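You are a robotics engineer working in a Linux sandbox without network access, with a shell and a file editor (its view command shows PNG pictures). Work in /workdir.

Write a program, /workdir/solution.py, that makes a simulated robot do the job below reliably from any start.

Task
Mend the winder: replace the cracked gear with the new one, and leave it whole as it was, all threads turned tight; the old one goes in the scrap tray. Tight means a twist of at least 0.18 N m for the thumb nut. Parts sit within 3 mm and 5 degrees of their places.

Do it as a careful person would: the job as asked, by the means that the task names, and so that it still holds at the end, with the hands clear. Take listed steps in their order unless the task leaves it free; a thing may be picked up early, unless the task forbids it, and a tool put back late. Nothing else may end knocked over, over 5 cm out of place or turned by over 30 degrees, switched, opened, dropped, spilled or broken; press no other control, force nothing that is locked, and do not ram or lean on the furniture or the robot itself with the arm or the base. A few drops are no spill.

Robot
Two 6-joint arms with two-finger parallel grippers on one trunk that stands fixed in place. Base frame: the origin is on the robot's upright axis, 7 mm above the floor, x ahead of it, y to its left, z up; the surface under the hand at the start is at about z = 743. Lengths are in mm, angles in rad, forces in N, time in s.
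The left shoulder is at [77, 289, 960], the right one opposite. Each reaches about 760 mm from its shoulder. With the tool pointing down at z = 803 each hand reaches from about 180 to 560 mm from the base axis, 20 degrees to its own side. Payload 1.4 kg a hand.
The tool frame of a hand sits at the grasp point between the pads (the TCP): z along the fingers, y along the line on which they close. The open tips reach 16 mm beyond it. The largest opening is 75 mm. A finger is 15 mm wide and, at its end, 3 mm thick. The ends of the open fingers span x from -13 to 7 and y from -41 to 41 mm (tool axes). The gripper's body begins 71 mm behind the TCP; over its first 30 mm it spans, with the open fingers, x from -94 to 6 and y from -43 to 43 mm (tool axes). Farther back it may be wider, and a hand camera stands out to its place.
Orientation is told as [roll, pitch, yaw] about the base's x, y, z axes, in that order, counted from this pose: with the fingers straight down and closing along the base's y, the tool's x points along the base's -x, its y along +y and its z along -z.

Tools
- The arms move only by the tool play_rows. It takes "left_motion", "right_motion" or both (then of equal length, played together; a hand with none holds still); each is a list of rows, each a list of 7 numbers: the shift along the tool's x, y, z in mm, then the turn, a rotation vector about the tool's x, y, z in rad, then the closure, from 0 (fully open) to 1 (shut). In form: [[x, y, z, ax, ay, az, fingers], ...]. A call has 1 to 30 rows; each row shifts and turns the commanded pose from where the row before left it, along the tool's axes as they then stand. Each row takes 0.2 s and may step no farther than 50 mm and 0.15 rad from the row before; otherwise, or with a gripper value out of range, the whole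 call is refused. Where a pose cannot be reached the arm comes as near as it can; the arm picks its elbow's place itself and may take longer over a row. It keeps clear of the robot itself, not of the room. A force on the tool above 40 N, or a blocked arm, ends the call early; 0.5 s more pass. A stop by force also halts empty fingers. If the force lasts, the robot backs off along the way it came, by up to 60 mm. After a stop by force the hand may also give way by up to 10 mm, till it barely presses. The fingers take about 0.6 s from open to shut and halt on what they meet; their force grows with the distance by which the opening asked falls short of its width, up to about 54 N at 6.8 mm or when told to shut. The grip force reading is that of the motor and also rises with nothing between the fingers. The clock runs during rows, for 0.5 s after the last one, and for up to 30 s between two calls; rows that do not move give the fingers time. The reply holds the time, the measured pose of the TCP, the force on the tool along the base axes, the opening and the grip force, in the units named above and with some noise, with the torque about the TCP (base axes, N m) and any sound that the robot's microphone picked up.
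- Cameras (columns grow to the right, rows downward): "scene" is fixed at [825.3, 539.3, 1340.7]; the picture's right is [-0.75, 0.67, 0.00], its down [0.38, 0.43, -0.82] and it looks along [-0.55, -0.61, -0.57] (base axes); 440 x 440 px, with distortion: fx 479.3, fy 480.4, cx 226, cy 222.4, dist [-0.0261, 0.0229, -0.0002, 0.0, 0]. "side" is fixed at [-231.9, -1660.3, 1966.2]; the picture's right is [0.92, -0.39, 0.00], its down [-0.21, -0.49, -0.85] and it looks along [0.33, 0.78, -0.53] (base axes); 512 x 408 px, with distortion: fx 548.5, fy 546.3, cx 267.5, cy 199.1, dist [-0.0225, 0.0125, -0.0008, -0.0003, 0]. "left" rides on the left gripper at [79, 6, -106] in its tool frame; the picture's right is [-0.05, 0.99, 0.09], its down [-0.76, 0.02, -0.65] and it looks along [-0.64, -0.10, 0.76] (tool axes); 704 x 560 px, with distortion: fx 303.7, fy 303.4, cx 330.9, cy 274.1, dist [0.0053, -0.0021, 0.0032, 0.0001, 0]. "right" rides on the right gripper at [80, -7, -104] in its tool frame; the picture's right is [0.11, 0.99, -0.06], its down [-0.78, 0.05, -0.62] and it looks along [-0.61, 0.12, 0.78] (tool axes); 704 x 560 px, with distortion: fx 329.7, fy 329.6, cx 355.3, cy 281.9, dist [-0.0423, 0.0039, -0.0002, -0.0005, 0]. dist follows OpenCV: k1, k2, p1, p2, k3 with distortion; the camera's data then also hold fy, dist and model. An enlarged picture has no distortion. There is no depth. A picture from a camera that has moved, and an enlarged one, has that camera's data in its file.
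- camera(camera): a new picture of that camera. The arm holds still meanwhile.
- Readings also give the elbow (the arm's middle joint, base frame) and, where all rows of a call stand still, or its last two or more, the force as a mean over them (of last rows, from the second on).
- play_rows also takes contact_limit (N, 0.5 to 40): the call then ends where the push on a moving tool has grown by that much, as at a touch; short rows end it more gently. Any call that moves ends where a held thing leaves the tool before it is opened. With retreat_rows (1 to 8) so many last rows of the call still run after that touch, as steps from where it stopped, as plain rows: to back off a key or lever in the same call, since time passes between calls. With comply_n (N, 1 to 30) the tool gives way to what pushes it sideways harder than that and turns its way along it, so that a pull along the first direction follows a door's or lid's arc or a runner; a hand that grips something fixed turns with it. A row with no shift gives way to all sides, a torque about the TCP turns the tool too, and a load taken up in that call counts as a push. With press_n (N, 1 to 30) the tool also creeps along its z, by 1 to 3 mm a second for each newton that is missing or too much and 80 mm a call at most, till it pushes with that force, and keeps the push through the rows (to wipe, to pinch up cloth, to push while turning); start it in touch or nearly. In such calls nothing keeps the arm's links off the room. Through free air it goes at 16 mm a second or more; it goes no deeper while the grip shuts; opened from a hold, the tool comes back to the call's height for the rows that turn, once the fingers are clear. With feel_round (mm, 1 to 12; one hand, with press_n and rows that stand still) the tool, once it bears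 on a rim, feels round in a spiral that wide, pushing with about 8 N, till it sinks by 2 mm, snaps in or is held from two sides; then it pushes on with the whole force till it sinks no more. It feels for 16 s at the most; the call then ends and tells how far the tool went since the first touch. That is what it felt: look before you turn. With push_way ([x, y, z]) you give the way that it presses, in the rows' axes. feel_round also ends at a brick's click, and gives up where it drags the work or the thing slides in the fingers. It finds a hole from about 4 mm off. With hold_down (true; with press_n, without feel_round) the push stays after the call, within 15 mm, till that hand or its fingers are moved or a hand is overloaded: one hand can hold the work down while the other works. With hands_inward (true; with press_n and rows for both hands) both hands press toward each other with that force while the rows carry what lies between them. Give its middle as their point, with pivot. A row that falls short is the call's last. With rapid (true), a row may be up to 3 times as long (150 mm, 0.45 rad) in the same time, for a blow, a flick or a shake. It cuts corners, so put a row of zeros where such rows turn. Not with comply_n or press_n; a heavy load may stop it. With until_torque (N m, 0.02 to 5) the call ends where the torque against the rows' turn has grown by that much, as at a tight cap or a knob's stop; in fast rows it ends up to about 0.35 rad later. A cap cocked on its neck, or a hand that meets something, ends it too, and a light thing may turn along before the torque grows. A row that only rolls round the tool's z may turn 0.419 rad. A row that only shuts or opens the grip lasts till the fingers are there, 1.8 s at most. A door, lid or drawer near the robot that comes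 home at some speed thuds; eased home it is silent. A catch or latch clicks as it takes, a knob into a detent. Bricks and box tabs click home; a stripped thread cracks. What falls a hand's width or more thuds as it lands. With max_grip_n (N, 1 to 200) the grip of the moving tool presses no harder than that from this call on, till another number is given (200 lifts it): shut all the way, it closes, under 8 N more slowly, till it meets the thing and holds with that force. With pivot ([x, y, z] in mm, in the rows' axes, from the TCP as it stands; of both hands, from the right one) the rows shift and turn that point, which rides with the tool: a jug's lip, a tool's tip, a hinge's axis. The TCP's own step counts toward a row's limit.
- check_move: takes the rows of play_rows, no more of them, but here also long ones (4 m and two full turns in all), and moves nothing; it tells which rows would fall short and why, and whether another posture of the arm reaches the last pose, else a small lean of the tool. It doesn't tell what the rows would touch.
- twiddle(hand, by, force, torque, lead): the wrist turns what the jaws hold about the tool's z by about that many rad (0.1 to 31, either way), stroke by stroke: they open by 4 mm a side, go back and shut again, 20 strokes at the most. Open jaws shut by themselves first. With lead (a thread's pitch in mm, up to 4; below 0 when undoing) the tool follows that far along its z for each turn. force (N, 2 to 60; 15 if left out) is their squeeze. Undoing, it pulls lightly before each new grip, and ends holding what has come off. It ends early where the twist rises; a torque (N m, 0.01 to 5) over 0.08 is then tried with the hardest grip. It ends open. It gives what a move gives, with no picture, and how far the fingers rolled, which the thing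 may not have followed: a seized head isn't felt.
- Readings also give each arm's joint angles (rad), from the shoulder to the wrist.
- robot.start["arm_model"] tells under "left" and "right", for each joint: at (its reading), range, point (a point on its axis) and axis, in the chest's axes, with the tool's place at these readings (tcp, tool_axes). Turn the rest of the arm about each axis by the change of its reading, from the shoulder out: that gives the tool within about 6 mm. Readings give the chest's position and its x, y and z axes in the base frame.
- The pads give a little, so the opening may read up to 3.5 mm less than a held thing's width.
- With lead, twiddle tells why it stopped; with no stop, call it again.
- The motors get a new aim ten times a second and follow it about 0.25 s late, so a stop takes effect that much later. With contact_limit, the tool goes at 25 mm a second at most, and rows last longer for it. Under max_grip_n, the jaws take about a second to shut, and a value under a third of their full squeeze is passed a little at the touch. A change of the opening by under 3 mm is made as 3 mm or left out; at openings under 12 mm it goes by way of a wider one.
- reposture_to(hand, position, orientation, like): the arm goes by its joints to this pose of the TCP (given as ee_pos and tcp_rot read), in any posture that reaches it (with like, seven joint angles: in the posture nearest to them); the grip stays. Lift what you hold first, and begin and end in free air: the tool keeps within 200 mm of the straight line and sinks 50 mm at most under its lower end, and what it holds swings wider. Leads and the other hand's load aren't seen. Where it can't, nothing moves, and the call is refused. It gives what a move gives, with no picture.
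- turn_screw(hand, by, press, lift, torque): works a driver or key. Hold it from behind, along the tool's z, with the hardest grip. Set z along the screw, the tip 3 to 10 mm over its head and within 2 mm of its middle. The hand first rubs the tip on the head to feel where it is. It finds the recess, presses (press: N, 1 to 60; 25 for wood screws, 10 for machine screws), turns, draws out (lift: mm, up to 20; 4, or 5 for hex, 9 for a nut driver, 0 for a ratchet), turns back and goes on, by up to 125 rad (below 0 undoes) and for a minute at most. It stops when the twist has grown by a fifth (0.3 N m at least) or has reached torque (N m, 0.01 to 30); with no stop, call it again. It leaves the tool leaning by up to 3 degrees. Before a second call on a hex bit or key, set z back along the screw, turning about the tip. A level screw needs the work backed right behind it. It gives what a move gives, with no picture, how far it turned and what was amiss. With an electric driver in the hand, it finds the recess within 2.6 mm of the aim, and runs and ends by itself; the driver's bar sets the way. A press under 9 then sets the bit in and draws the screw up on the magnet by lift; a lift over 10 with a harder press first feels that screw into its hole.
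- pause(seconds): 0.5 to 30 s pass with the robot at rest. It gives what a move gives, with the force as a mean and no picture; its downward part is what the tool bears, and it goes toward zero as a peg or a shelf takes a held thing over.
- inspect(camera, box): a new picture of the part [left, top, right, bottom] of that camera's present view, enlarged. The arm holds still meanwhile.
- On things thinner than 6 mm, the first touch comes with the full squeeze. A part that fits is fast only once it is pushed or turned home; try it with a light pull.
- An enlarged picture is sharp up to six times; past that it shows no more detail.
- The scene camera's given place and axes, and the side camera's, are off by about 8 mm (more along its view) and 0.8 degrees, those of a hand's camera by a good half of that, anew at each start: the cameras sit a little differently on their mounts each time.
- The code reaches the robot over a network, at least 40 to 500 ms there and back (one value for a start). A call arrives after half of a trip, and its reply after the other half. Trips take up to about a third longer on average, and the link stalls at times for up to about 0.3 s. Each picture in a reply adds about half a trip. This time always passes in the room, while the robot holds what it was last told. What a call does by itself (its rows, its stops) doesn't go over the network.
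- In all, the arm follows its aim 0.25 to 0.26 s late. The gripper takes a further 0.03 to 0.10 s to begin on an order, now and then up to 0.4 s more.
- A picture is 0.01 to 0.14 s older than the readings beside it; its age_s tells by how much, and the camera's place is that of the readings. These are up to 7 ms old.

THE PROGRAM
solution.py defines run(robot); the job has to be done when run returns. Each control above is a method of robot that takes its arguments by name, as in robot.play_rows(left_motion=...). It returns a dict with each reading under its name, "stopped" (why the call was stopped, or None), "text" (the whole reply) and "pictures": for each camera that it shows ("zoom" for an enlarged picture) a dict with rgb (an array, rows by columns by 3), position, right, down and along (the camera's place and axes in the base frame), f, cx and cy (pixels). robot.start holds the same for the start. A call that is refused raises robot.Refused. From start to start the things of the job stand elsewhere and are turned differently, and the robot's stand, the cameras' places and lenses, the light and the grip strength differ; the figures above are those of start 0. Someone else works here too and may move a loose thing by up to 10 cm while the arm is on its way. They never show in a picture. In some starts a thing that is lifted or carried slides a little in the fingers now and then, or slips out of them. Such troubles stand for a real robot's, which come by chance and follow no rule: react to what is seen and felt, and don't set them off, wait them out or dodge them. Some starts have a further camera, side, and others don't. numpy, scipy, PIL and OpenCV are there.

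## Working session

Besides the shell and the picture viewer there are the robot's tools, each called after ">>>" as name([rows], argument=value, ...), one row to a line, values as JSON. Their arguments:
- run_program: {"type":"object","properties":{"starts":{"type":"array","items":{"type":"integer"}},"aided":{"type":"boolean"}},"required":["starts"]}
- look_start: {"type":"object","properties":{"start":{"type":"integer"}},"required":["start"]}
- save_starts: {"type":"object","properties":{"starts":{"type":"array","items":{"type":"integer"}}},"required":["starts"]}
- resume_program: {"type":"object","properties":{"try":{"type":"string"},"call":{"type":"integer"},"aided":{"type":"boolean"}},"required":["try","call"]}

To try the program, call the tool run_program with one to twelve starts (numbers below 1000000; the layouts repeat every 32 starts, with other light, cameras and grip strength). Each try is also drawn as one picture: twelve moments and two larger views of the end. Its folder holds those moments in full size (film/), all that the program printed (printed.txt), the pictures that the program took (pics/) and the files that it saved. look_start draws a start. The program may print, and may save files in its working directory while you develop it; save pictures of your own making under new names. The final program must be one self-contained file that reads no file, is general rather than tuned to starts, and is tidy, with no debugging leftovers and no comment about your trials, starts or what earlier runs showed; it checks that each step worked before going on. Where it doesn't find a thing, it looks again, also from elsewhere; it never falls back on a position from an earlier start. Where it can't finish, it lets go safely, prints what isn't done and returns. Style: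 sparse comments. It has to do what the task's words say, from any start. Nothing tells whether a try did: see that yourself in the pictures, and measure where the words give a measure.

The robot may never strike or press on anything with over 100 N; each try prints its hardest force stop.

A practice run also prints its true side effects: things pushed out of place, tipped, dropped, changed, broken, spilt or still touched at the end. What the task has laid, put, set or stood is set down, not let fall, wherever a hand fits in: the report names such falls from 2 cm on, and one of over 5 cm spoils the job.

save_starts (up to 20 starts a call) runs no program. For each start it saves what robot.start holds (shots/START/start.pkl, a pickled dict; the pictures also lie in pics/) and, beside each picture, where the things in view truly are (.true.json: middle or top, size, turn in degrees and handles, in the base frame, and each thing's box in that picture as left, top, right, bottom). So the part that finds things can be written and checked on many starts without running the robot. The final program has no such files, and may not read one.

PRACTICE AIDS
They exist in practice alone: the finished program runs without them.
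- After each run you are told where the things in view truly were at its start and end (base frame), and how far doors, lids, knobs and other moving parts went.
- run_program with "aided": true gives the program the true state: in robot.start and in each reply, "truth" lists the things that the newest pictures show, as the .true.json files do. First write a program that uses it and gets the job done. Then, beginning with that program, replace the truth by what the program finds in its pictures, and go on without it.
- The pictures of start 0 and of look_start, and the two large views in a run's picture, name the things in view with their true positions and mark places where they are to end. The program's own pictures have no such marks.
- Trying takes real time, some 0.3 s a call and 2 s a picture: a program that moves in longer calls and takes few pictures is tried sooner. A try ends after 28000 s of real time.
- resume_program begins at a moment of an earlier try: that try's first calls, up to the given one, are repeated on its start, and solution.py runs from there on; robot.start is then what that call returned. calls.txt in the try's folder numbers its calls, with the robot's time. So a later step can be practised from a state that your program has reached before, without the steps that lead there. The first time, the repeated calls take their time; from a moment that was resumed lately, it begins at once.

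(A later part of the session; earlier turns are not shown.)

```bash
cd /workdir && cat src/geo.py src/kin.py src/mesh.py src/view.py src/shapes.py
```

```text
from collections import namedtuple
from contextlib import contextmanager, suppress
from copy import copy
from functools import lru_cache
from itertools import accumulate, chain, islice

import numpy as np
import cv2
from scipy.linalg import block_diag
from scipy.ndimage import maximum_filter1d
from scipy.spatial.transform import Rotation

DOWN = np.diag([-1.0, 1.0, -1.0])


def rot(v):
    return cv2.Rodrigues(np.asarray(v, float))[0]


def rotvec(R):
    return Rotation.from_matrix(R[:3, :3]).as_rotvec()


def pose(R=None, p=(0, 0, 0)):
    T = np.eye(4)
    if R is not None:
        T[:3, :3] = R
    T[:3, 3] = p
    return T


def at(x=0.0, y=0.0, z=0.0, yaw=0.0):
    return pose(rot([0, 0, yaw]), (x, y, z))


def inv(T):
    return pose(T[:3, :3].T, -T[:3, :3].T @ T[:3, 3])


def apply(T, P):
    return np.asarray(P, float) @ T[:3, :3].T + T[:3, 3]


def yaw_of(T):
    return np.arctan2(T[1, 0] - T[0, 1], T[0, 0] + T[1, 1])


def tilt_of(T):
    return np.arccos(np.clip(T[2, 2], -1, 1))


def wrap(angle, period=2 * np.pi):
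    return (angle + period / 2) % period - period / 2


def gap(A, B):
    """Shift and turn, in the outer axes, that take B to A."""
    return np.r_[A[:3, 3] - B[:3, 3], rotvec(A[:3, :3] @ B[:3, :3].T)]


def nudge(T, step, about=None):
    about = T[:3, 3] if about is None else about
    R = rot(step[3:])
    return pose(R, about - R @ about + step[:3]) @ T


def line(A, B, pace, turn=0.05):
    step = gap(B, A)
    n = int(max(np.linalg.norm(step[:3]) / pace, np.linalg.norm(step[3:]) / turn)) + 1
    return [nudge(A, step * k / n) for k in range(1, n + 1)]


def read_pose(reply, side):
    R = Rotation.from_euler("xyz", reply[side + "_tcp_rot"]).as_matrix() @ DOWN
    return pose(R, reply[side + "_ee_pos"])


def tool(p, yaw=0.0, lean=0.0, roll=0.0):
    """Tool pose at p; a positive lean points the fingers forward, away from the camera's side."""
    return pose(rot([0, 0, yaw]) @ rot([roll, 0, 0]) @ rot([0, -lean, 0]) @ DOWN, p)


class Chain:
    """One arm: swing, three bends in an upright plane, wrist roll and spin."""

    def __init__(self, start, side):
        m = start["arm_model"][side]
        used = [i for i, a in enumerate(m["axis"]) if np.any(a)]
        chest = pose(np.array(start["chest axes"]).T, start["chest position"])
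        points = apply(chest, np.array(m["point"])[used])
        axes = unit(np.array(m["axis"])[used] @ chest[:3, :3].T)
        self.foot = np.r_[points[0, :2], points[1, 2]]
        swing = np.arctan2(-axes[1, 0], axes[1, 1])
        plane = inv(at(*self.foot, swing))
        points, axes = apply(plane, points), axes @ plane[:3, :3].T
        tcp = plane @ chest @ pose(rot(rotvec(np.array(m["tool_axes"]).T)), m["tcp"])
        along = np.linalg.lstsq(np.c_[axes[4], -axes[5]], points[5] - points[4], rcond=None)[0]
        wrist = points[4] + along[0] * axes[4]
        pitch, roll, spin = self.wrist_angles(tcp[:3, :3])
        self.shoulder = points[1, 0]
        self.upper, self.fore = np.linalg.norm(np.diff(points[1:4], axis=0), axis=1)
        self.drop = rot([0, -pitch, 0]) @ (wrist - points[3]) * [1, 0, 1]
        self.wrist = apply(inv(tcp), wrist)
        self.tip = pose(DOWN) @ pose(p=-self.wrist)
        signs = np.sign([axes[0, 2], *axes[1:4, 1], axes[4] @ rot([0, pitch, 0])[:, 0], -axes[5] @ tcp[:3, 2]])
        spans = np.array(m["range"])[used] - np.array(m["at"])[used, None]
        self.low, self.high = np.sort(self.solve(inv(plane) @ tcp)[:, None] + signs[:, None] * spans).T

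    @staticmethod
    def wrist_angles(R):
        R = R @ DOWN
        return np.arctan2(R[0, 2], R[2, 2]), np.arcsin(np.clip(-R[1, 2], -1, 1)), np.arctan2(R[1, 0], R[1, 1])

    def frames(self, q):
        links = [at(*self.foot, q[0]), pose(rot([0, q[1], 0]), (self.shoulder, 0, 0)),
                 pose(rot([0, q[2], 0]), (self.upper, 0, 0)), pose(rot([0, q[3], 0]), (self.fore, 0, 0)),
                 pose(rot([q[4], 0, 0]), self.drop), at(yaw=q[5]), self.tip]
        return list(accumulate(links, np.matmul))

    def forward(self, q):
        return self.frames(q)[-1]

    def jacobian(self, q):
        *joints, tip = self.frames(q)
        axes = np.array([T[:3, k] for T, k in zip(joints, (2, 1, 1, 1, 0, 2))])
        return np.c_[np.cross(axes, [tip[:3, 3] - T[:3, 3] for T in joints]), axes].T

    def solve(self, goal):
        """Joint angles for a tool pose; out of reach, the elbow comes out nearly straight."""
        w = apply(goal, self.wrist) - self.foot
        swing = np.arctan2(w[1], w[0])
        pitch, roll, spin = self.wrist_angles(rot([0, 0, -swing]) @ goal[:3, :3])
        x, _, z = np.array([np.hypot(w[0], w[1]) - self.shoulder, 0, w[2]]) - rot([0, pitch, 0]) @ self.drop
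        bend = np.arccos(np.clip((x * x + z * z - self.upper ** 2 - self.fore ** 2) / (2 * self.upper * self.fore), -1, 0.965))
        lift = np.arctan2(-z, x) - np.arctan2(self.fore * np.sin(bend), self.upper + self.fore * np.cos(bend))
        return np.array([swing, lift, bend, pitch - lift - bend, roll, spin])

    def room(self, q):
        return min((q - self.low).min(), (self.high - q).min(), q[2] - 0.34)


def unit(v):
    return v / np.maximum(np.linalg.norm(v, axis=-1, keepdims=True), 1e-9)


class Solid:
    """A stack of level outlines, kept as edges (ends and both face normals) and triangles."""

    def __init__(self, *levels, tone=0, drawn=True, creased=True):
        R = np.array([np.c_[o, np.full(len(o), float(z))] for o, z in levels])
        nxt = np.roll(R, -1, 1)
        up = np.tile([0.0, 0, 1], (1, R.shape[1], 1))
        side = unit(np.cross(nxt[1:] - R[:-1], R[1:] - nxt[:-1]))
        N = np.concatenate([-up if len(R) > 1 else up, side, up])
        level = np.stack([R, nxt, N[:-1], N[1:]], 2)
        rising = np.stack([R[:-1], R[1:], np.roll(side, 1, 1), side], 2)
        self.edges = np.concatenate([level, rising]).reshape(-1, 4, 3)
        self.sharp = (np.sum(self.edges[:, 2] * self.edges[:, 3], 1) < 0.8) & creased | (len(R) == 1)
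        mid = np.broadcast_to(R.mean(1, keepdims=True), R.shape)
        faces = [(R[:-1], nxt[:-1], nxt[1:]), (R[:-1], nxt[1:], R[1:])]
        if len(R) > 1:
            faces += [(mid[:1], nxt[:1], R[:1]), (mid[-1:], R[-1:], nxt[-1:])]
        self.faces = np.concatenate([np.stack(f, 2) for f in faces]).reshape(-1, 3, 3)
        self.low, self.high = R.min((0, 1)), R.max((0, 1))
        self.tone, self.drawn = tone, drawn

    def hides(self, eye, P):
        rays = P - eye
        with np.errstate(divide="ignore", invalid="ignore"):
            t0, t1 = (self.low - eye) / rays, (self.high - eye) / rays
        near = np.minimum(t0, t1).max(1) < np.minimum(np.maximum(t0, t1).min(1), 1)
        if not near.any() or not len(self.faces):
            return np.zeros(len(P), bool)
        F = self.faces - eye
        normals = np.cross(F, np.roll(F, -1, 1))
        volume = np.sum(normals[:, 0] * F[:, 2], 1)
        front = volume < -1e-6
        k = (normals[front] / volume[front, None, None]) @ rays[near].T
        near[near] = ((k.min(1) >= 0) & (k.sum(1) > 1.001)).any(0)
        return near


def circle(r, x=0.0, y=0.0, n=40):
    a = np.arange(n) * 2 * np.pi / n
    return np.c_[x + r * np.cos(a), y + r * np.sin(a)]


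def rect(x0, x1, y0, y1):
    return np.array([[x0, y0], [x1, y0], [x1, y1], [x0, y1]], float)


def square(h):
    return rect(-h, h, -h, h)


def rounded(hx, hy, r, n=5):
    a = np.linspace(0, np.pi / 2, n)
    corners = [(1, 1), (-1, 1), (-1, -1), (1, -1)]
    return np.concatenate([np.c_[sx * (hx - r) + r * np.cos(a + k * np.pi / 2),
                                 sy * (hy - r) + r * np.sin(a + k * np.pi / 2)]
                           for k, (sx, sy) in enumerate(corners)])


def toothed(count, flank, phase=0.0):
    """Gear outline from one flank, given as (radius, half width) from root to tip."""
    r, half = np.array(flank, float).T
    a = (np.r_[-half / r, (half / r)[::-1]] + (np.arange(count)[:, None] + phase) * 2 * np.pi / count).ravel()
    return np.tile(np.r_[r, r[::-1]], count)[:, None] * np.c_[np.cos(a), np.sin(a)]


def lathe(*profile, x=0.0, y=0.0, **kind):
    return Solid(*[(circle(r, x, y), z) for r, z in profile], **kind)


def prism(outline, z0, z1, **kind):
    return Solid((outline, z0), (outline, z1), **kind)


class View:
    """One picture, free of distortion. Poses given to it are in the camera's frame."""

    def __init__(self, pic):
        rgb = np.ascontiguousarray(pic["rgb"], dtype=np.uint8)
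        self.f, self.c = float(pic["f"]), np.array([pic["cx"], pic["cy"]], float)
        if pic.get("dist") is not None:
            K = np.array([[self.f, 0, self.c[0]], [0, pic["fy"], self.c[1]], [0, 0, 1]])
            plain = K.copy()
            plain[1, 1] = self.f
            maps = cv2.initUndistortRectifyMap(K, np.array(pic["dist"], float), None, plain, rgb.shape[1::-1], cv2.CV_32F)
            rgb = cv2.remap(rgb, *maps, cv2.INTER_LINEAR, borderMode=cv2.BORDER_REPLICATE)
        self.rgb = rgb
        self.size = np.array(rgb.shape[1::-1])
        self.smooth = cv2.GaussianBlur(rgb.astype(np.float32), (0, 0), 0.9)
        axes = np.array([pic["right"], pic["down"], pic["along"]], float).T
        self.pose = pose(rot(rotvec(axes)), pic["position"])
        self.maps, self.free = {}, np.ones(rgb.shape[:2], np.float32)

    def warmth(self):
        """The same view with wood bright and all that is grey or white dark, whatever the shading."""
        twin, (red, _, blue) = copy(self), np.moveaxis(self.smooth, 2, 0)
        twin.smooth, twin.maps = np.dstack([80 + 300 * (red - blue) / (red + blue + 20)] * 3), {}
        return twin

    def project(self, P):
        return self.f * P[..., :2] / np.maximum(P[..., 2:], 1.0) + self.c

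    def colours(self, uv):
        uv = np.asarray(uv, np.float32)
        return cv2.remap(self.smooth, uv[..., 0], uv[..., 1], cv2.INTER_LINEAR, borderMode=cv2.BORDER_REPLICATE)

    def blank(self, items):
        """Leaves what these shapes cover out of all searches."""
        free = np.ones_like(self.free)
        for P in [apply(T, solid.edges[:, 0]) for shape, T in items for solid in shape if len(solid.faces)]:
            if P[:, 2].min() > 10:
                cv2.fillConvexPoly(free, cv2.convexHull(self.project(P).astype(np.int32)), 0)
        self.maps, self.free = {}, self.free * cv2.erode(free, np.ones((9, 9)))

    def outline(self, shape, T, others=(), count=500, border=3):
        """Points on the visible edges of a shape: place, direction, outward side and contrast's sign."""
        eye = inv(T)[:3, 3]
        drawn = [s for s in shape if s.drawn]
        E = np.concatenate([s.edges for s in drawn])
        facing = np.einsum("ijk,ik->ij", E[:, 2:], eye - E[:, 0]) > 0
        rim = facing[:, 0] != facing[:, 1]
        tone = np.concatenate([np.full(len(s.edges), s.tone) for s in drawn]) * rim
        sharp = np.concatenate([s.sharp for s in drawn])
        ends = apply(T, E[:, :2])
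        index = np.flatnonzero((rim | sharp & facing.any(1)) & (ends[..., 2].min(1) > 15))
        if not len(index):
            return np.zeros((0, 12))
        uv = self.project(ends[index])
        length = np.minimum(np.linalg.norm(uv[:, 1] - uv[:, 0], axis=1), 4000)
        total = np.cumsum(length)
        s = np.arange(1.0, total[-1], max(2.0, total[-1] / (12 * count)))
        k = np.searchsorted(total, s)
        part, k = 1 - (total[k] - s) / length[k], index[k]
        P = E[k, 0] + part[:, None] * (E[k, 1] - E[k, 0])
        rows = np.c_[P, unit(E[k, 1] - E[k, 0]), unit(E[k, 2] + E[k, 3]), tone[k], k, part]
        uv = self.project(apply(T, P))
        rows = rows[np.all((uv > border) & (uv < self.size - 1 - border), 1)]
        rows = rows[np.unique(np.linspace(0, len(rows) - 1, min(len(rows), 2 * count)).astype(int))]
        for solids, S in [*others, (shape, T)]:
            D = inv(S) @ T
            origin, Q = apply(D, eye), apply(D, rows[:, :3])
            seen = np.ones(len(rows), bool)
            for solid in solids:
                seen[seen] = ~solid.hides(origin, Q[seen])
            rows = rows[seen]
        return rows

    def normals(self, rows, T):
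        P = apply(T, rows[:, :3])
        uv = self.project(P)
        t = unit(self.project(P + 0.1 * rows[:, 3:6] @ T[:3, :3].T) - uv)
        n = np.c_[-t[:, 1], t[:, 0]]
        out = self.project(P + 0.1 * rows[:, 6:9] @ T[:3, :3].T) - uv
        return uv, n * np.where(np.sum(n * out, 1) < 0, -1, 1)[:, None]

    def crossings(self, uv, n, tone, reach):
        """The strongest picture edges along each normal: offsets in pixels and weights."""
        s = np.arange(-reach - 2, reach + 3)
        t = np.c_[n[:, 1], -n[:, 0]]
        lines = [self.colours((uv + d * t)[:, None] + s[None, :, None] * n[:, None]) for d in (-2, 0, 2)]
        line = sum(lines) / 3
        slope = (line[:, 2:] - line[:, :-2]) / 2
        g = np.linalg.norm(slope, axis=2)
        askew = np.linalg.norm(lines[2] - lines[0], axis=2)[:, 2:-2] / 4
        a, b, c = g[:, :-2], g[:, 1:-1], g[:, 2:]
        peak = (b >= a) & (b > c) & (b > 1.8 * askew)
        offset = s[2:-2] + 0.5 * (a - c) / np.minimum(a - 2 * b + c, -1e-6) * peak
        faint = 1.5 + 0.02 * line[:, 2:-2].mean(2)
        weight = peak * b ** 2 / (b ** 2 + faint ** 2) * (b > 0.5 * faint)
        weight *= np.where(tone[:, None] * slope[:, 1:-1].sum(2) > 0, 0.2, 1)
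        best = np.argsort(-weight, 1)[:, :5]
        return np.take_along_axis(offset, best, 1), np.take_along_axis(weight, best, 1)

    def edge_maps(self, scale):
        """Nearness to picture edges, for twelve directions, at a coarser scale."""
        if scale not in self.maps:
            small = cv2.resize(self.smooth, None, fx=1 / scale, fy=1 / scale, interpolation=cv2.INTER_AREA)
            gx, gy = cv2.Scharr(small, -1, 1, 0) / 32, cv2.Scharr(small, -1, 0, 1) / 32
            xx, yy, xy = (gx * gx).sum(2), (gy * gy).sum(2), (gx * gy).sum(2)
            angle, g = 0.5 * np.arctan2(2 * xy, xx - yy), np.hypot(xx - yy, 2 * xy)
            strength = g / (g + (2.5 + 0.03 * small.mean(2)) ** 2 + 0.5 * cv2.dilate(g, np.ones((3, 3))))
            strength *= cv2.resize(self.free, g.shape[::-1])
            maps = []
            for k in range(12):
                m = cv2.GaussianBlur(1.5 * strength * np.cos(angle - k * np.pi / 12) ** 12, (0, 0), 0.8)
                maps.append((m - 0.7 * cv2.blur(m, (11, 11))).astype(np.float32))
            self.maps[scale] = np.array(maps)
        return self.maps[scale]

    def slide(self, items, reach, hiders=(), scale=3, count=120):
        """Best match of shapes shifted together by up to reach pixels: its score and the shift in space."""
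        found = []
        for shape, T in items:
            rows = self.outline(shape, T, [*hiders, *[o for o in items if o[0] is not shape]], count, -reach // 2)
            found.append(np.column_stack([*self.normals(rows, T), apply(T, rows[:, :3])]))
        found = np.concatenate(found)
        if len(found) < 12:
            return 0.0, np.eye(4)
        maps = self.edge_maps(scale)
        bins = np.round(np.arctan2(found[:, 3], found[:, 2]) * 12 / np.pi).astype(int) % 12
        r = int(np.ceil(reach / scale))
        votes = np.zeros((2 * r + 1, 2 * r + 1), np.float32)
        for k, (u, v) in zip(bins, np.round((found[:, :2] + 0.5) / scale - 0.5).astype(int) - r):
            patch = maps[k, max(v, 0):max(v + 2 * r + 1, 0), max(u, 0):max(u + 2 * r + 1, 0)]
            votes[max(-v, 0):, max(-u, 0):][:patch.shape[0], :patch.shape[1]] += patch
        votes *= 1 - 0.15 * np.add.outer(*[np.linspace(-1, 1, 2 * r + 1) ** 2] * 2)
        v, u = np.unravel_index(votes.argmax(), votes.shape)
        a = found[:, 4:].mean(0)
        b = np.r_[(self.project(a) + scale * np.array([u - r, v - r]) - self.c) / self.f, 1]
        return float(votes.max() / (len(found) + 20)), pose(p=b * a[2] - a)


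class Guess:
    """A shape's pose in the camera's frame, to be refined. Slack is its spread about the prior."""

    def __init__(self, shape, T, slack, prior=None, about=(0, 0, 0)):
        self.shape, self.pose, self.slack = shape, T, np.array(slack, float)
        self.prior = T if prior is None else prior
        self.about = pose(p=about)
        self.score, self.count, self.sides = 0.0, 0, np.zeros((2, 8))

    def rate(self, hits, uv, normal):
        outward = normal * np.sign(np.sum(normal * (uv - uv.mean(0)), 1, keepdims=True))
        facing = np.maximum(outward @ circle(1, n=8).T, 0) ** 2
        self.score, self.sides = float(hits.mean()), np.array([hits @ facing, facing.sum(0)])

    def weakest(self, unseen):
        """The score of the side that fits worst; a side out of sight counts as given."""
        return float(np.min((self.sides[0] + 3 * unseen * self.score) / (self.sides[1] + 3)))

    def offset(self):
        return gap(self.pose @ self.about, self.prior @ self.about)


def refine(view, guesses, axes, hiders=(), sway=(1e-5,) * 6, pivot=np.zeros(3), reaches=(12, 6, 3), count=200):
    """Fits the guesses to the picture's edges. Slacks count along the given axes; sway is the slack of
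    them all together, about the pivot. Returns how they moved together, and how surely."""
    n = 6 * len(guesses)
    turn = np.kron(np.eye(2), axes)
    stiff = block_diag(*[turn @ np.diag(1 / np.square(s)) @ turn.T for s in [*[g.slack for g in guesses], sway]])
    scene = np.eye(4)
    for reach in reaches:
        found = []
        for i, g in enumerate(guesses):
            rows = view.outline(g.shape, g.pose, [*hiders, *[(o.shape, o.pose) for o in guesses if o is not g]], count)
            g.score, g.count, g.sides = 0.0, len(rows), np.zeros((2, 8))
            if len(rows) > 3:
                uv, normal = view.normals(rows, g.pose)
                found.append((i, g, rows, uv, normal, *view.crossings(uv, normal, rows[:, 9], reach)))
        for width in np.geomspace(reach / 2, reach / 4, 5):
            H = stiff.copy()
            b = -stiff @ np.concatenate([g.offset() for g in guesses] + [gap(scene @ pose(p=pivot), pose(p=pivot))])
            for i, g, rows, uv, normal, offset, weight in found:
                Q = apply(g.pose, rows[:, :3])
                r = offset - np.sum((view.project(Q) - uv) * normal, 1)[:, None]
                w = weight ** 2 * np.exp(-0.5 * (r / width) ** 2)
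                w /= (w.sum(1, keepdims=True) + 0.2) * (3 * width) ** 2
                d = view.f / Q[:, 2:] * np.c_[normal, -np.sum(normal * Q[:, :2], 1) / Q[:, 2]]
                J = np.c_[d, np.cross(Q - (g.pose @ g.about)[:3, 3], d), d, np.cross(Q - pivot, d)]
                k = np.r_[6 * i:6 * i + 6, n:n + 6]
                H[np.ix_(k, k)] += J.T @ (J * w.sum(1)[:, None])
                b[k] += J.T @ (w * r).sum(1)
                g.rate((weight * np.exp(-0.5 * (r / 1.3) ** 2)).max(1), uv, normal)
            step = np.linalg.solve(H, b)
            shift = nudge(np.eye(4), step[n:], pivot)
            scene = shift @ scene
            for g, own in zip(guesses, step[:n].reshape(-1, 6)):
                g.pose, g.prior = shift @ nudge(g.pose, own, (g.pose @ g.about)[:3, 3]), shift @ g.prior
    return scene, np.sqrt(np.diag(turn.T @ np.linalg.inv(H)[n:, n:] @ turn))


WHEEL_X, GEAR_X, STUD_X, PIN_X = -27.0, 55.0, -102.0, 104.0
TRAY_FLOOR = 4.0
SMALL_FLANK = [(17.2, 2.6), (21.0, 2.0), (23.7, 0.8)]


def drive_hub():
    return [lathe((10.5, 10), (10.5, 21.8)), Solid((square(6.9), 21.8), (square(6.9), 31.7), (square(5.95), 33)),
            lathe((4.25, 33))]


def base_shape():
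    plate = Solid((rounded(120, 68, 15.5), 3), (rounded(120, 68, 15.5), 16), (rounded(118, 66, 13.5), 18))
    pillars = [lathe((8.5, 18), (8.5, 33), x=x) for x in (STUD_X, PIN_X)]
    washers = [lathe((8, 18), (8, 20), x=GEAR_X)]
    axles = [lathe((3.9, 20), (3.9, 50.5), (2.9, 52), x=x) for x in (WHEEL_X, GEAR_X)]
    pin = lathe((4.6, 33), (4.6, 41.5), (3.3, 44.6), x=PIN_X)
    stud = lathe((3.95, 33), (3.95, 47.5), (2.8, 49.7), x=STUD_X)
    guide = [lathe((1.4, 18), (1.4, 78), x=106, y=54), lathe((7, 78), (7, 91), x=106, y=54, drawn=False)]
    return [plate, *pillars, *washers, *axles, pin, stud, *guide]


def wheel_shape():
    return [prism(toothed(40, [(56.3, 2.65), (60.0, 2.08), (62.8, 0.9)]), 0, 10), *drive_hub()]


def gear_shape():
    return [prism(toothed(14, SMALL_FLANK, 0.5), 0, 10), *drive_hub()]


def bridge_shape():
    holes = [lathe((r, 8), x=x) for x, r in ((WHEEL_X, 11.2), (GEAR_X, 11.2), (STUD_X, 4.6), (PIN_X, 5.3))]
    return [prism(rect(-116, 116, -19, 19), 0, 8), *holes]


def cone_shape():
    return [lathe((28.1, 0), (28.1, 4)), lathe((22, 4), (17.6, 84), (16.1, 87.2)), Solid((rect(-16, 16, -0.8, 0.8), 87.4))]


def crank_shape():
    return [lathe((15, 0), (15, 12), (14, 13), tone=-1), prism(rect(-7, 7, -41.7, 29), 3.5, 11.7, tone=-1),
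            lathe((12, 4), (12, 17), (9, 20), y=29, tone=-1), Solid((square(7.35), 13)),
            lathe((6, 12), (8, 19.7), (8, 36), (5.5, 40), y=-34)]


def nut_shape():
    return [lathe((9, 0), (9, 8.5), tone=-1), lathe((14, 8.5), (14, 18.5), (13.2, 20), tone=-1, creased=False),
            lathe((13.2, 20)), lathe((4.35, 20))]


def tray_shape():
    rim = prism(rounded(64.5, 49.5, 10), 27, 27.2, tone=-1, creased=False)
    rim.faces = rim.faces[:0]
    walls = [rect(-63, -61, -44, 44), rect(61, 63, -44, 44), rect(-59, 59, -48, -46), rect(-59, 59, 46, 48)]
    return [rim, prism(rounded(62, 47, 9), 0, TRAY_FLOOR - 1, drawn=False), *[prism(w, 0, 26, drawn=False) for w in walls]]


def finger_shape(opening):
    levels = [(-61, -89, 3.7, 29.3), (-36, -55, 2.2, 17.7), (-11.6, -30.8, 0.75, 7.8), (16, -7.2, 0.1, 2.95)]
    fingers = [Solid(*[(rect(back, 5.1, *sorted(s * (opening / 2 + np.array([inner, outer])))), z)
                       for z, back, inner, outer in levels], tone=-1, creased=False) for s in (1, -1)]
    return [*fingers, prism(rect(-120, 8, -90, 90), -100, -54, drawn=False)]


def leaflet_shape():
    card = Solid((rect(-210, 210, 0, 0.1), 0), (rect(-210, 210, 135, 135.1), 265), tone=1)
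    card.faces = card.faces[:0]
    return [card, *[prism(rect(-215, 215, y - 6, 193), 0, 1.95 * y, drawn=False) for y in range(3, 136, 6)]]


def winder_sketch():
    return [prism(rounded(120, 68, 15.5, 3), 3, 17), lathe((60, 29), (60, 30), x=WHEEL_X),
            prism(rect(-116, 116, -19, 19), 33, 41), lathe((22, 46), (17.5, 128), x=GEAR_X),
            lathe((13.2, 46), (13.2, 61), x=STUD_X)]
```

```bash
cd /workdir && cat src/things.py src/sight.py src/plan.py
```

```text
Jaws = namedtuple("Jaws", "width opening")


class Handle(namedtuple("Handle", "x y z width")):
    def jaws(self, spare=24):
        return Jaws(self.width, self.width + spare)


class Thing:
    """A thing on the bench. Seat: its place on the winder; period: the turn after which it looks the same.
    Askew: it may lie anyhow, on anything; fallen: it is off its foot."""

    def __init__(self, name, shape, seat=None, period=2 * np.pi):
        self.name, self.shape, self.seat, self.period = name, shape, seat, period
        self.pose, self.seated = None, seat is not None
        self.lost = self.askew = self.fallen = False
        self.low, self.high = np.min([s.low for s in shape], 0), np.max([s.high for s in shape], 0)
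        self.centre, self.radius = (self.low + self.high) / 2, np.linalg.norm(self.high - self.low) / 2
        self.points = surface(shape, 6)

    @property
    def middle(self):
        return apply(self.pose, self.centre)

    def bottom(self, T):
        return apply(T, self.points)[:, 2].min()


class Part(Thing):
    """Depth: how far it is lifted to come free. Upright, it is held with the fingertips at its first handle,
    or at another in a tight place; fallen, by its neck. From a tilt under steady it rights itself."""

    def __init__(self, name, shape, seat, period, depth, weight, handles, neck=None, steady=0.4):
        super().__init__(name, shape, seat, period)
        self.depth, self.weight, self.steady = depth, weight, steady
        self.handles, self.neck = [Handle(*h) for h in handles], neck and Handle(*neck)
        self.jaws = self.handles[0].jaws()


def surface(shape, spacing):
    """Points along all edges of a shape."""
    ends = np.concatenate([s.edges[:, :2] for s in shape])
    P = np.concatenate([np.linspace(a, b, int(np.linalg.norm(b - a) / spacing) + 2) for a, b in ends])
    return P[np.unique(np.round(2 * P / spacing), axis=0, return_index=True)[1]]


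@lru_cache(None)
def hand_points(opening):
    body = [prism(rect(x, x + 26, -y, y), -130, -56) for x in range(-96, 0, 26) for y in (25, 50, 72)]
    camera = [prism(rect(8, 104, -y, y), -135, -88) for y in (10, 28)]
    wrist = [lathe((r, -135), x=-44) for r in (60, 105)]
    return np.r_[surface(finger_shape(opening)[:2], 3), surface(body + camera + wrist, 8)]


class Terrain:
    """Heights of the things on the table, each grown sideways by a margin."""

    def __init__(self, things, table, margin):
        self.grid = np.full((900, 500), table, np.float32)
        blocks = [apply(t.pose, s.edges[:, 0]) for t in things for s in t.shape if len(s.faces)]
        for P in sorted(blocks, key=lambda P: P[:, 2].max()):
            cv2.fillConvexPoly(self.grid, cv2.convexHull(self.cells(P)), float(P[:, 2].max()))
        size = 2 * round(margin / 2) + 1
        self.grid = cv2.dilate(self.grid, cv2.getStructuringElement(cv2.MORPH_ELLIPSE, (size, size)))

    @staticmethod
    def cells(P):
        return np.clip(np.round((P[..., :2] + (0, 900)) / 2), 0, (499, 899)).astype(np.int32)

    @staticmethod
    def points(z):
        y, x = np.mgrid[-900:900:2, 0:1000:2]
        return np.dstack([x, y, np.full(x.shape, z)])

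    def depth(self, P):
        """How far the points have to rise to be clear."""
        u, v = self.cells(P).T
        return float(np.max(self.grid[v, u] - P[:, 2]))


GOOD, FAIR = 0.45, 0.35
TABLE_HEIGHT = 743.0


class Sight:
    """What is known of the things on the bench, kept up to date from the hands' cameras."""

    def __init__(self, robot):
        self.robot = robot
        self.hands = [Hand(robot, side) for side in ("left", "right")]
        self.base = Thing("winder", base_shape(), at())
        self.wheel = Thing("large gear", wheel_shape(), at(WHEEL_X, 0, 20))
        self.old, self.new = (Part(name, gear_shape(), at(GEAR_X, 0, 20), np.pi, 32, 0.2, [(0, 0, 13, 21)], (0, 0, 5, 46), 1.0)
                              for name in ("cracked gear", "new gear"))
        self.new.seated = False
        self.bridge = Part("bridge", bridge_shape(), at(0, 0, 33), 2 * np.pi, 20, 1.9,
                           [(x, 0, 1, 38) for x in sorted(range(-90, 91, 30), key=abs)])
        self.nut = Part("thumb nut", nut_shape(), at(STUD_X, 0, 41), 0, 8.7, 0.15, [(0, 0, 5, 27)], (0, 0, 14, 27))
        self.crank = Part("crank", crank_shape(), at(WHEEL_X, 0, 42), 2 * np.pi, 11, 0.8,
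                          [(0, 0, 2.5, 30), (0, -34, 21, 16)], (0, -34, 28, 16))
        self.cone = Part("cone", cone_shape(), at(GEAR_X, 0, 42), np.pi, 11, 1.0,
                         [(0, 0, 45, 39), (0, 0, 70, 37)], (0, 0, 50, 39))
        self.tray = Thing("scrap tray", tray_shape(), period=np.pi)
        self.leaflet = Thing("leaflet", leaflet_shape())
        self.parts = [self.old, self.new, self.bridge, self.nut, self.crank, self.cone]
        self.things = [self.base, self.wheel, *self.parts, self.tray, self.leaflet]
        self.ignored = []

    @property
    def table(self):
        return TABLE_HEIGHT if self.base.pose is None else self.base.pose[2, 3]

    def known(self, *but):
        return [t for t in self.things if t.pose is not None and t not in (*but, *self.ignored)]

    def holder(self, thing):
        return next((hand for hand in self.hands if hand.held is thing), None)

    def stands(self, thing):
        return not (thing.seated or thing.askew or self.holder(thing)) and thing.pose[2, 3] < self.table + 10

    def scrapped(self):
        return not self.holder(self.old) and np.all(np.abs(apply(inv(self.tray.pose), self.old.middle)) < (55, 40, 32))

    @contextmanager
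    def without(self, *things):
        before, self.ignored = self.ignored, [*self.ignored, *things]
        try:
            yield
        finally:
            self.ignored = before

    def move_winder(self, T):
        for thing in self.things[::-1]:
            if thing.seated:
                seat = thing.seat if thing.pose is None else inv(self.base.pose) @ thing.pose
                thing.pose = None if T is None else T @ seat

    def hiders(self, hand, *but):
        eye = inv(hand.camera)
        return [(finger_shape(float(hand.reading("width"))), inv(hand.mount)),
                *[(t.shape, eye @ t.pose) for t in self.known(*but) if not t.lost]]

    def in_sight(self, hand, thing):
        T = inv(hand.camera) @ thing.pose
        seen, whole = (len(hand.lens.outline(thing.shape, T, hiders, 3000, border))
                       for hiders, border in ((self.hiders(hand, thing), 5), ((), -9999)))
        return np.linalg.norm(T[:3, 3]) < 450 and seen > 0.7 * whole

    def check_mount(self, hand):
        """Finds where the camera truly sits, from how it sees the fingers."""
        hand.open(38)
        view = hand.picture(apply(hand.pose, (-10, 0, 0)), 45)
        shape, told = finger_shape(float(hand.reading("width"))), inv(hand.told_mount)
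        guesses = []
        for z in (-12, -6, 0, 6, 12):
            T = at(z=z) @ told
            guesses.append(Guess(shape, view.slide([(shape, T)], 90)[1] @ T, [5, 5, 7, 0.004, 0.004, 0.004], told))
            refine(view, guesses[-1:], np.eye(3))
        best = max(guesses, key=lambda g: g.score)
        if best.score < GOOD:
            raise Trouble(f"the {hand.side} camera doesn't show the fingers")
        hand.mount = inv(best.pose)

    def match_winder(self, hand, view, point, doubt):
        """The best fit of the winder near where it is expected: score, shift, its spread, and the parts' fits."""
        eye = inv(hand.camera)
        pivot = apply(eye, point)
        parts = [t for t in self.known() if t.seated]
        hiders = self.hiders(hand, self.leaflet, *parts)
        reach = int(np.clip((5 + 3 * doubt[:3].max()) * view.f / pivot[2], 12, 240))
        twist = min(doubt[3:].max(), 0.05)
        best = None
        for turn in (0, twist, -twist, 2 * twist, -2 * twist):
            start = nudge(np.eye(4), np.r_[0, 0, 0, turn * unit(pivot)], pivot)
            start = view.slide([(t.shape, start @ eye @ t.pose) for t in parts], reach, hiders, 3 + reach // 100)[1] @ start
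            guesses = {t: Guess(t.shape, start @ eye @ t.pose, self.seat_slack(t)) for t in parts}
            shift, spread = refine(view, list(guesses.values()), eye[:3, :3], hiders, 2 * doubt + ([3] * 3 + [0.01] * 3),
                                   pivot, (16, 12, 6, 3) if reach > 60 else (10, 6, 3))
            score = sum(g.score * g.count for g in guesses.values()) / (sum(g.count for g in guesses.values()) + 30)
            if best is None or score > best[0]:
                best = score, shift @ start, spread, guesses
            if score > GOOD + 0.08:
                break
        return best

    def seat_slack(self, thing):
        if thing is self.base:
            return [1e-5] * 6
        return [0.3, 0.3, 4 if thing is self.nut else 0.1, 0.002, 0.002, 0.003 if thing is self.bridge else 0.03]

    def sight_winder(self, hand, view, point):
        score, shift, spread, guesses = self.match_winder(hand, view, point, hand.doubt(point))
        if score < (FAIR if any(t.lost and t.askew for t in self.parts) else GOOD):
            return False
        camera = hand.camera @ inv(shift)
        hand.calibrate(camera @ inv(hand.mount), point, np.hypot(spread, [0.15] * 3 + [0.002] * 3))
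        for thing, guess in guesses.items():
            if guess.score > GOOD and guess.count > 60 and thing in (self.wheel, self.old, self.new, self.crank, self.cone):
                thing.pose = thing.pose @ at(yaw=yaw_of(inv(thing.pose) @ camera @ guess.pose))
        return True

    def scan(self, hand, view, shape, poses, reach, scale=3, hiders=(), keep=4):
        """Slides the shape about each pose, level and by up to reach mm. Returns the poses that match best."""
        camera, found = hand.camera, []
        eye, middle = inv(camera), np.mean([s.low + s.high for s in shape if s.drawn], 0) / 2
        for T in poses:
            p = apply(eye @ T, middle)
            pixels = int(min(reach * view.f / max(p[2], 50), 300))
            if p[2] > 50 and np.all(np.abs(view.project(p) - view.size / 2) < view.size / 2 + pixels):
                score, shift = view.slide([(shape, eye @ T)], pixels, hiders, scale)
                was, ray = camera[:3, :3] @ p, camera[:3, :3] @ apply(shift, p)
                found.append((score, pose(p=ray * was[2] / min(ray[2], -1) - was) @ T))
        best = []
        for _, T in sorted(found, key=lambda f: -f[0]):
            if len(best) < keep and all(np.linalg.norm(gap(T, B) / ([reach / 2] * 3 + [0.2] * 3)) > 1 for B in best):
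                best.append(T)
        return best

    def match(self, hand, view, thing, starts, reach, unseen=1.0):
        """The best fit of one thing within reach, in mm, of any of the given poses: score and pose."""
        eye = inv(hand.camera)
        hiders = self.hiders(hand, self.leaflet, thing)
        view = view.warmth() if thing is self.tray else view
        firm = thing is hand.held and len(starts) == 1
        if firm:
            across = hand.pose[:3, 1] * [1, 1, 0]
            axes, about = rot([0, 0, np.arctan2(-across[0], across[1])]), apply(inv(hand.grip), (0, 0, 10))
            slack = [3, 0.7, 2, 0.02, 0.06, 0.02 if thing is self.bridge else 0.1]
        elif thing.askew or thing is hand.held:
            axes, about, slack = np.eye(3), thing.centre, [reach] * 3 + [0.25] * 3
        else:
            axes, about, slack = np.eye(3), (0, 0, 0), [*[0.4 if thing.seated else reach] * 2, 2, 0.01, 0.01, 0.2]
        scale, keep, reaches = (5, 16, (24, 16, 10, 6, 3)) if slack[3] > 0.2 and len(starts) > 1 else (3, 4, (12, 6, 3))
        guesses = [Guess(thing.shape, eye @ T, slack, eye @ starts[0] if firm else None, about)
                   for T in [starts[0], *self.scan(hand, view, thing.shape, starts, reach, scale, hiders * (len(starts) < 99), keep)]]
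        for guess in guesses:
            refine(view, [guess], eye[:3, :3] @ axes, hiders, reaches=reaches)
        scores = [np.sqrt(g.score * g.weakest(unseen)) * g.count / (g.count + 10) for g in guesses]
        if thing.askew and thing is not hand.held:
            scores = [s * (thing.bottom(hand.camera @ g.pose) > self.table - 9) for s, g in zip(scores, guesses)]
        return max(scores), hand.camera @ guesses[np.argmax(scores)].pose

    def look(self, hand, thing, point=None, radius=None, reach=8):
        """Takes a close picture and updates the hand and the thing from it. Tells whether the thing was seen."""
        point = thing.middle if point is None else point
        near = np.all(np.abs(apply(inv(self.base.pose), point)[:2]) < (125, 70))
        view = hand.picture(point, radius or max(thing.radius + reach + 2, 70 if near else 40))
        if thing is self.base:
            return self.sight_winder(hand, view, point)
        if near and not (self.sight_winder(hand, view, point) or self.sight_winder(hand, hand.picture(), point)):
            raise Mishap("the winder isn't where it was", self.base)
        if thing is hand.held:
            thing.pose = hand.pose @ hand.grip
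        score, T = self.match(hand, view, thing, [thing.pose], reach)
        seen = score > (GOOD if thing is self.tray else FAIR)
        if seen and not thing.seated:
            thing.pose = T
            if thing is hand.held:
                hand.grip = inv(hand.pose) @ T
        elif seen and thing is self.nut:
            thing.pose = thing.pose @ at(z=gap(T, thing.pose)[2])
        return seen


SIGHT_LINES = np.concatenate([np.linspace((80, 0, -105), (20, y, -20), 30) for y in (-12, 0, 12)])
Plan = namedtuple("Plan", "cost hand grasp jaws goal")
Stroke = namedtuple("Stroke", "hand grasp low high")


def grasp_on(handle, yaw, lean):
    G = tool((0, 0, 0), yaw, lean)
    pad, tips = apply(G, (-min(8 * abs(lean), 2.5), 0, 11)), apply(G, [(-7.2, 0, 16), (5.1, 0, 16)])
    return at(handle.x - pad[0], handle.y - pad[1], handle.z - tips[:, 2].min()) @ G


def grasps_on(thing, cramped):
    """All grasps, each with its cost and the jaws' widths. The awkward ones serve only to get out of a tight place."""
    if thing.fallen:
        x, y, _ = thing.pose[:3, 2]
        grasps = [inv(thing.pose) @ tool(apply(thing.pose, thing.neck[:3]), np.arctan2(y, x) + flip, lean) @ at(z=-10)
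                  for flip in (0, np.pi) for lean in np.arange(-4, 6) * 0.15]
        return [(tilt_of(G @ pose(DOWN)), G, thing.neck.jaws(12 if cramped else 24)) for G in grasps]
    yaws = np.arange(24) * np.pi / 12 if thing.neck else (0, np.pi)
    return [(k + 2 * (lean - 0.25) ** 2, grasp_on(handle, yaw, lean), handle.jaws(12 if cramped else 24))
            for k, handle in enumerate(thing.handles if cramped else thing.handles[:1 if thing.neck else 3])
            for yaw in yaws for lean in np.arange(-5 if cramped else -1, 6) * 0.15]


def room_for(opening):
    return np.r_[hand_points(opening), SIGHT_LINES]


def strain(hand, T, rise, least=0.08):
    """How awkward a tool pose is for the arm; infinite if it can't rise that far from there."""
    cost = 0.0
    for z in (rise, 0):
        q = hand.joints(at(z=z) @ T, 1)
        room = hand.chain.room(q)
        if room < least:
            return np.inf
        cost += 0.015 / room + 0.06 * q[5] ** 2 + 0.15 * q[4] ** 2
    ahead = clearance(hand.chain.forward(q))
    return cost + 2 / ahead + sum(alike(T, B) for B in hand.balked) if ahead > 80 * least else np.inf


def alike(A, B):
    return np.linalg.norm(gap(A, B) / ([28] * 3 + [0.29] * 3)) < 1


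def varied(plans, count=5):
    """The first few plans for each hand whose grasps differ."""
    kept = []
    for plan in plans:
        grasps = [p.grasp for p in kept if p.hand is plan.hand]
        if len(grasps) < count and not any(alike(plan.grasp, G) for G in grasps):
            kept.append(plan)
    return kept


class Planner(Sight):
    """Chooses hands, grasps, places and ways."""

    def __init__(self, robot):
        super().__init__(robot)
        self.overviews, self.sheets, self.top, self.bare = [], [], None, None

    def options(self, thing, T, choices=None, cramped=False):
        """The ways to hold the thing at this pose, the easiest first."""
        if choices is None:
            own = Terrain([thing], -np.inf, 2)
            choices = [Plan(cost, hand, G, jaws, T) for cost, G, jaws in grasps_on(thing, cramped)
                       if own.depth(apply(thing.pose @ G, hand_points(jaws.opening))) < 0 for hand in self.hands]
        held = bool(self.holder(thing))
        others = Terrain(self.known(thing), self.table, 2 if cramped else 6)
        rise = 20 if cramped else max(thing.high[2] - thing.handles[0].z, thing.depth) + 15
        sunk = max(3 * thing.askew, self.table - thing.bottom(T)) + 3 * held
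        found = []
        for cost, hand, grasp, jaws, _ in choices:
            cost += strain(hand, T @ grasp, rise, 0.04 if held or cramped else 0.08)
            if cost < np.inf and others.depth(apply(T @ grasp, room_for(jaws.opening))) < 1 + sunk:
                found.append(Plan(cost, hand, grasp, jaws, T))
        return sorted(found, key=lambda p: p.cost)

    def holds(self, thing, cramped=False):
        hand = self.holder(thing)
        return [Plan(0, hand, inv(hand.grip), thing.jaws, thing.pose)] if hand else self.options(thing, thing.pose, None, cramped)

    def direct(self, thing, goals, choices):
        return min((p for goal in goals for p in self.options(thing, goal, choices)), key=lambda p: p.cost, default=None)

    def seats(self, thing):
        """The poses in which the thing fits the winder as its gears now stand."""
        wheel, gear = (yaw_of(inv(self.base.pose) @ t.pose) * t.seated for t in (self.wheel, self.new))
        spin = {self.new: wrap(-wheel * 40 / 14, np.pi / 7), self.crank: wrap(wheel, np.pi / 2), self.cone: wrap(gear, np.pi / 2)}
        turns = np.arange(0, 2 * np.pi - 0.01, thing.period or np.pi / 3)
        return [self.base.pose @ thing.seat @ at(yaw=turn + spin.get(thing, 0)) for turn in turns]

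    def span(self, hand, grasp, terrain):
        """The widest turn that the hand can make on the thumb nut with this grasp."""
        seat, turns, P = self.base.pose @ self.nut.seat, np.arange(-16, 17) * 0.1, hand_points(46)
        x, y, _ = -apply(inv(seat), hand.chain.foot)
        grasp = at(yaw=np.arctan2(y, x) - yaw_of(grasp @ pose(DOWN))) @ grasp
        poses = [seat @ at(yaw=turn) @ grasp for turn in turns]
        free = [strain(hand, T, 38) < np.inf and terrain.depth(apply(T, P)) < 0 for T in poses]
        runs = list(accumulate(free, lambda run, ok: (run + 1) * ok))
        last = int(np.argmax(runs))
        return Stroke(hand, grasp, turns[last] - 0.1 * (runs[last] - 1), turns[last])

    def stroke(self):
        terrain = Terrain(self.known(self.nut), self.table, 4)
        held = [(hand, inv(hand.grip)) for hand in self.hands if hand.held is self.nut]
        grasps = held or [(hand, grasp_on(self.nut.handles[0], 0, 0.1 * k)) for hand in self.hands for k in range(7)]
        best = max((self.span(*g, terrain) for g in grasps), key=lambda s: s.high - s.low - 1.2 * tilt_of(s.grasp @ pose(DOWN)))
        if best.high - best.low < (0 if held else 0.3):
            raise Trouble("no hand can turn the thumb nut")
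        return best

    def reserved(self, thing):
        """Points that the hands and the bridge will need once this thing is out of the way."""
        with self.without(thing, *[t for t in self.parts if t.seated]):
            hand, grasp, low, high = self.stroke()
            tools = [self.base.pose @ self.nut.seat @ at(yaw=turn) @ grasp for turn in np.arange(low, high, 0.2)]
            for other in self.parts:
                holds = [] if other is thing else self.holds(other) or self.holds(other, True)
                plan = self.direct(other, self.seats(other), holds)
                tools += [plan.goal @ plan.grasp, other.pose @ plan.grasp] if plan else [p.goal @ p.grasp for p in holds[:1]]
        P = [apply(T, room_for(60)) for T in tools]
        if self.bridge.seated and self.old.seated and thing is not self.bridge:
            with self.without(thing, *[t for t in self.parts if t.seated]):
                for plan in islice(self.spots(self.bridge), 1):
                    P += [apply(plan.goal @ plan.grasp, hand_points(60)), apply(plan.goal, self.bridge.points)]
        return np.concatenate(P)

    def spots(self, thing, near=None, stance=np.eye(4)):
        """Plans to put the thing on the table in this stance, the better ones first."""
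        stance = at(z=-thing.bottom(stance)) @ stance
        for cramped, margin in ((False, 6), (True, 6), (True, 0)):
            choices = varied(p for p in self.holds(thing, cramped)
                             if apply(stance @ p.grasp, hand_points(p.jaws.opening))[:, 2].min() > -4)
            terrain = Terrain(self.known(thing), self.table - 4, margin + 4)
            for batch in self.rank_spots(thing, choices, near, stance, margin) if choices else ():
                plans = [p._replace(cost=p.cost + strain(p.hand, p.goal @ p.grasp, 60)) for p in batch
                         if terrain.depth(apply(p.goal @ p.grasp, room_for(p.jaws.opening))) < 0]
                yield from sorted([p for p in plans if p.cost < np.inf], key=lambda p: p.cost)[:1]

    def rank_spots(self, thing, choices, near, stance, margin):
        """Batches of rough plans for places where the thing fits, ever sparser as they get worse."""
        bare = self.bare & (Terrain(self.known(thing), self.table, 0).grid < self.table + 1)
        needed, spare = self.reserved(thing), np.ones_like(bare)
        spare[tuple(Terrain.cells(needed[needed[:, 2] < self.table + thing.high[2] + 10]).T[::-1])] = False
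        bare, spare = (cv2.distanceTransform(m.astype(np.uint8), cv2.DIST_L2, 3) * 2 for m in (bare, spare))
        places = apply(self.base.pose, [(x, y, 0) for x in range(-400, 401, 12) for y in range(-220, 130, 6)])
        remote = np.linalg.norm((places - (thing.middle if near is None else near))[:, :2], axis=1) / 500
        remote += np.maximum(0, TRUNK + 165 - places[:, 0]) / 200
        stances, costs = [at(yaw=yaw_of(self.base.pose) + k * np.pi / 24) @ stance for k in range(48)], []
        for T in stances:
            u, v = np.moveaxis(Terrain.cells(places[:, None] + apply(T, thing.points[::5])), 2, 0)
            room, clear = bare[v, u].min(1), spare[v, u].min(1)
            cost = remote + 7 / (room + 2) + 5 / (clear + 3) + 2 * (clear < 13)
            for own, hand, grasp, *_ in choices:
                x, y, _ = (places + apply(T @ grasp, hand.chain.wrist) - hand.chain.foot).T
                spin, far = wrap(yaw_of(T @ grasp @ pose(DOWN)) - np.arctan2(y, x)), np.hypot(x, y)
                # A part that stays lying has to lie across the arm, where the wrist can tip it.
                across = (tilt_of(T) <= thing.steady) | (np.abs(x * T[0, 2] + y * T[1, 2]) < 0.2 * far)
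                fits = across & (room > margin) & (np.abs(spin) < 2.3) & (places[:, 0] + clearance(T @ grasp) > -25)
                costs.append(np.where(fits, cost + own + 0.06 * spin ** 2 + (far / 500 - 0.66) ** 2, np.inf))
        costs = np.reshape(costs, (len(stances), len(choices), len(places)))
        order = np.argsort(costs, None)[:np.isfinite(costs).sum()]
        ranks = np.unique(np.geomspace(100, 100 + costs.size, 4000).astype(int)) - 100
        for batch in np.array_split(order[ranks[ranks < len(order)]], 20):
            yield [choices[j]._replace(cost=costs[i, j, k], goal=at(*places[k]) @ stances[i])
                   for i, j, k in zip(*np.unravel_index(batch, costs.shape))]

    def travel(self, hand, goal, high=False):
        """Takes the hand and its load over all that is in the way, to just above the goal."""
        terrain = Terrain(self.known(hand.held), self.table + (90 if high and not hand.held else 10), 16)
        P = np.r_[hand_points(round(float(hand.reading("width")))), hand_points(round(75 * (1 - hand.closure))), hand_points(0)]
        if hand.held:
            P = np.r_[P, apply(hand.grip, hand.held.points)]

        def lifted(T):
            for _ in range(20):
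                T = at(x=max(0, -clearance(hand.chain.forward(hand.joints(T, 1))))) @ T
                T = at(z=max(0, terrain.depth(apply(T, P)) + 12)) @ T
                q = hand.joints(T, 2)
                if hand.chain.room(q) > 0.04:
                    return T
                T = nudge(T, np.r_[0, 0, 0, rot([0, 0, q[0]]) @ (0, -0.05, 0)])
            raise Trouble(f"the {hand.side} arm can't reach far enough")

        start, end = lifted(hand.pose), lifted(goal)
        if gap(start, hand.pose)[2] > 10 or hand.adrift:
            hand.glide(start, 8, learn=not hand.adrift)
        if hand.adrift:
            hand.regain_aim()
        a, b = hand.joints(start), hand.joints(end)
        if np.abs(b - a).max() < 0.01:
            return
        n = int(np.max(np.abs(b - a) / (0.055, 0.06, 0.08, 0.1, 0.1, 0.11))) + 2
        across = [hand.model(q, hand.errors) for q in np.linspace(a, b, n + 1)]
        tops = maximum_filter1d([T[2, 3] + terrain.depth(apply(T, P)) + 17 for T in across], 3)
        across = [lifted(at(z=max(0, z - T[2, 3])) @ T) for z, T in zip(tops, across)]
        if not hand.follow(line(hand.pose, across[0], 12) + across + line(across[-1], end, 12)):
            hand.balked.append(goal)
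            raise Mishap(f"the {hand.side} arm was stopped on its way")

    def rest(self, hand):
        side = np.sign(hand.chain.foot[1])
        goal = tool((255, 380 * side, self.table + 200), 0.35 * side, 0.1)
        if np.linalg.norm(gap(goal, hand.pose)[:3]) > 40:
            self.travel(hand, goal, True)

    def use(self, hand):
        for other in self.hands:
            if other is not hand:
                self.rest(other)
```

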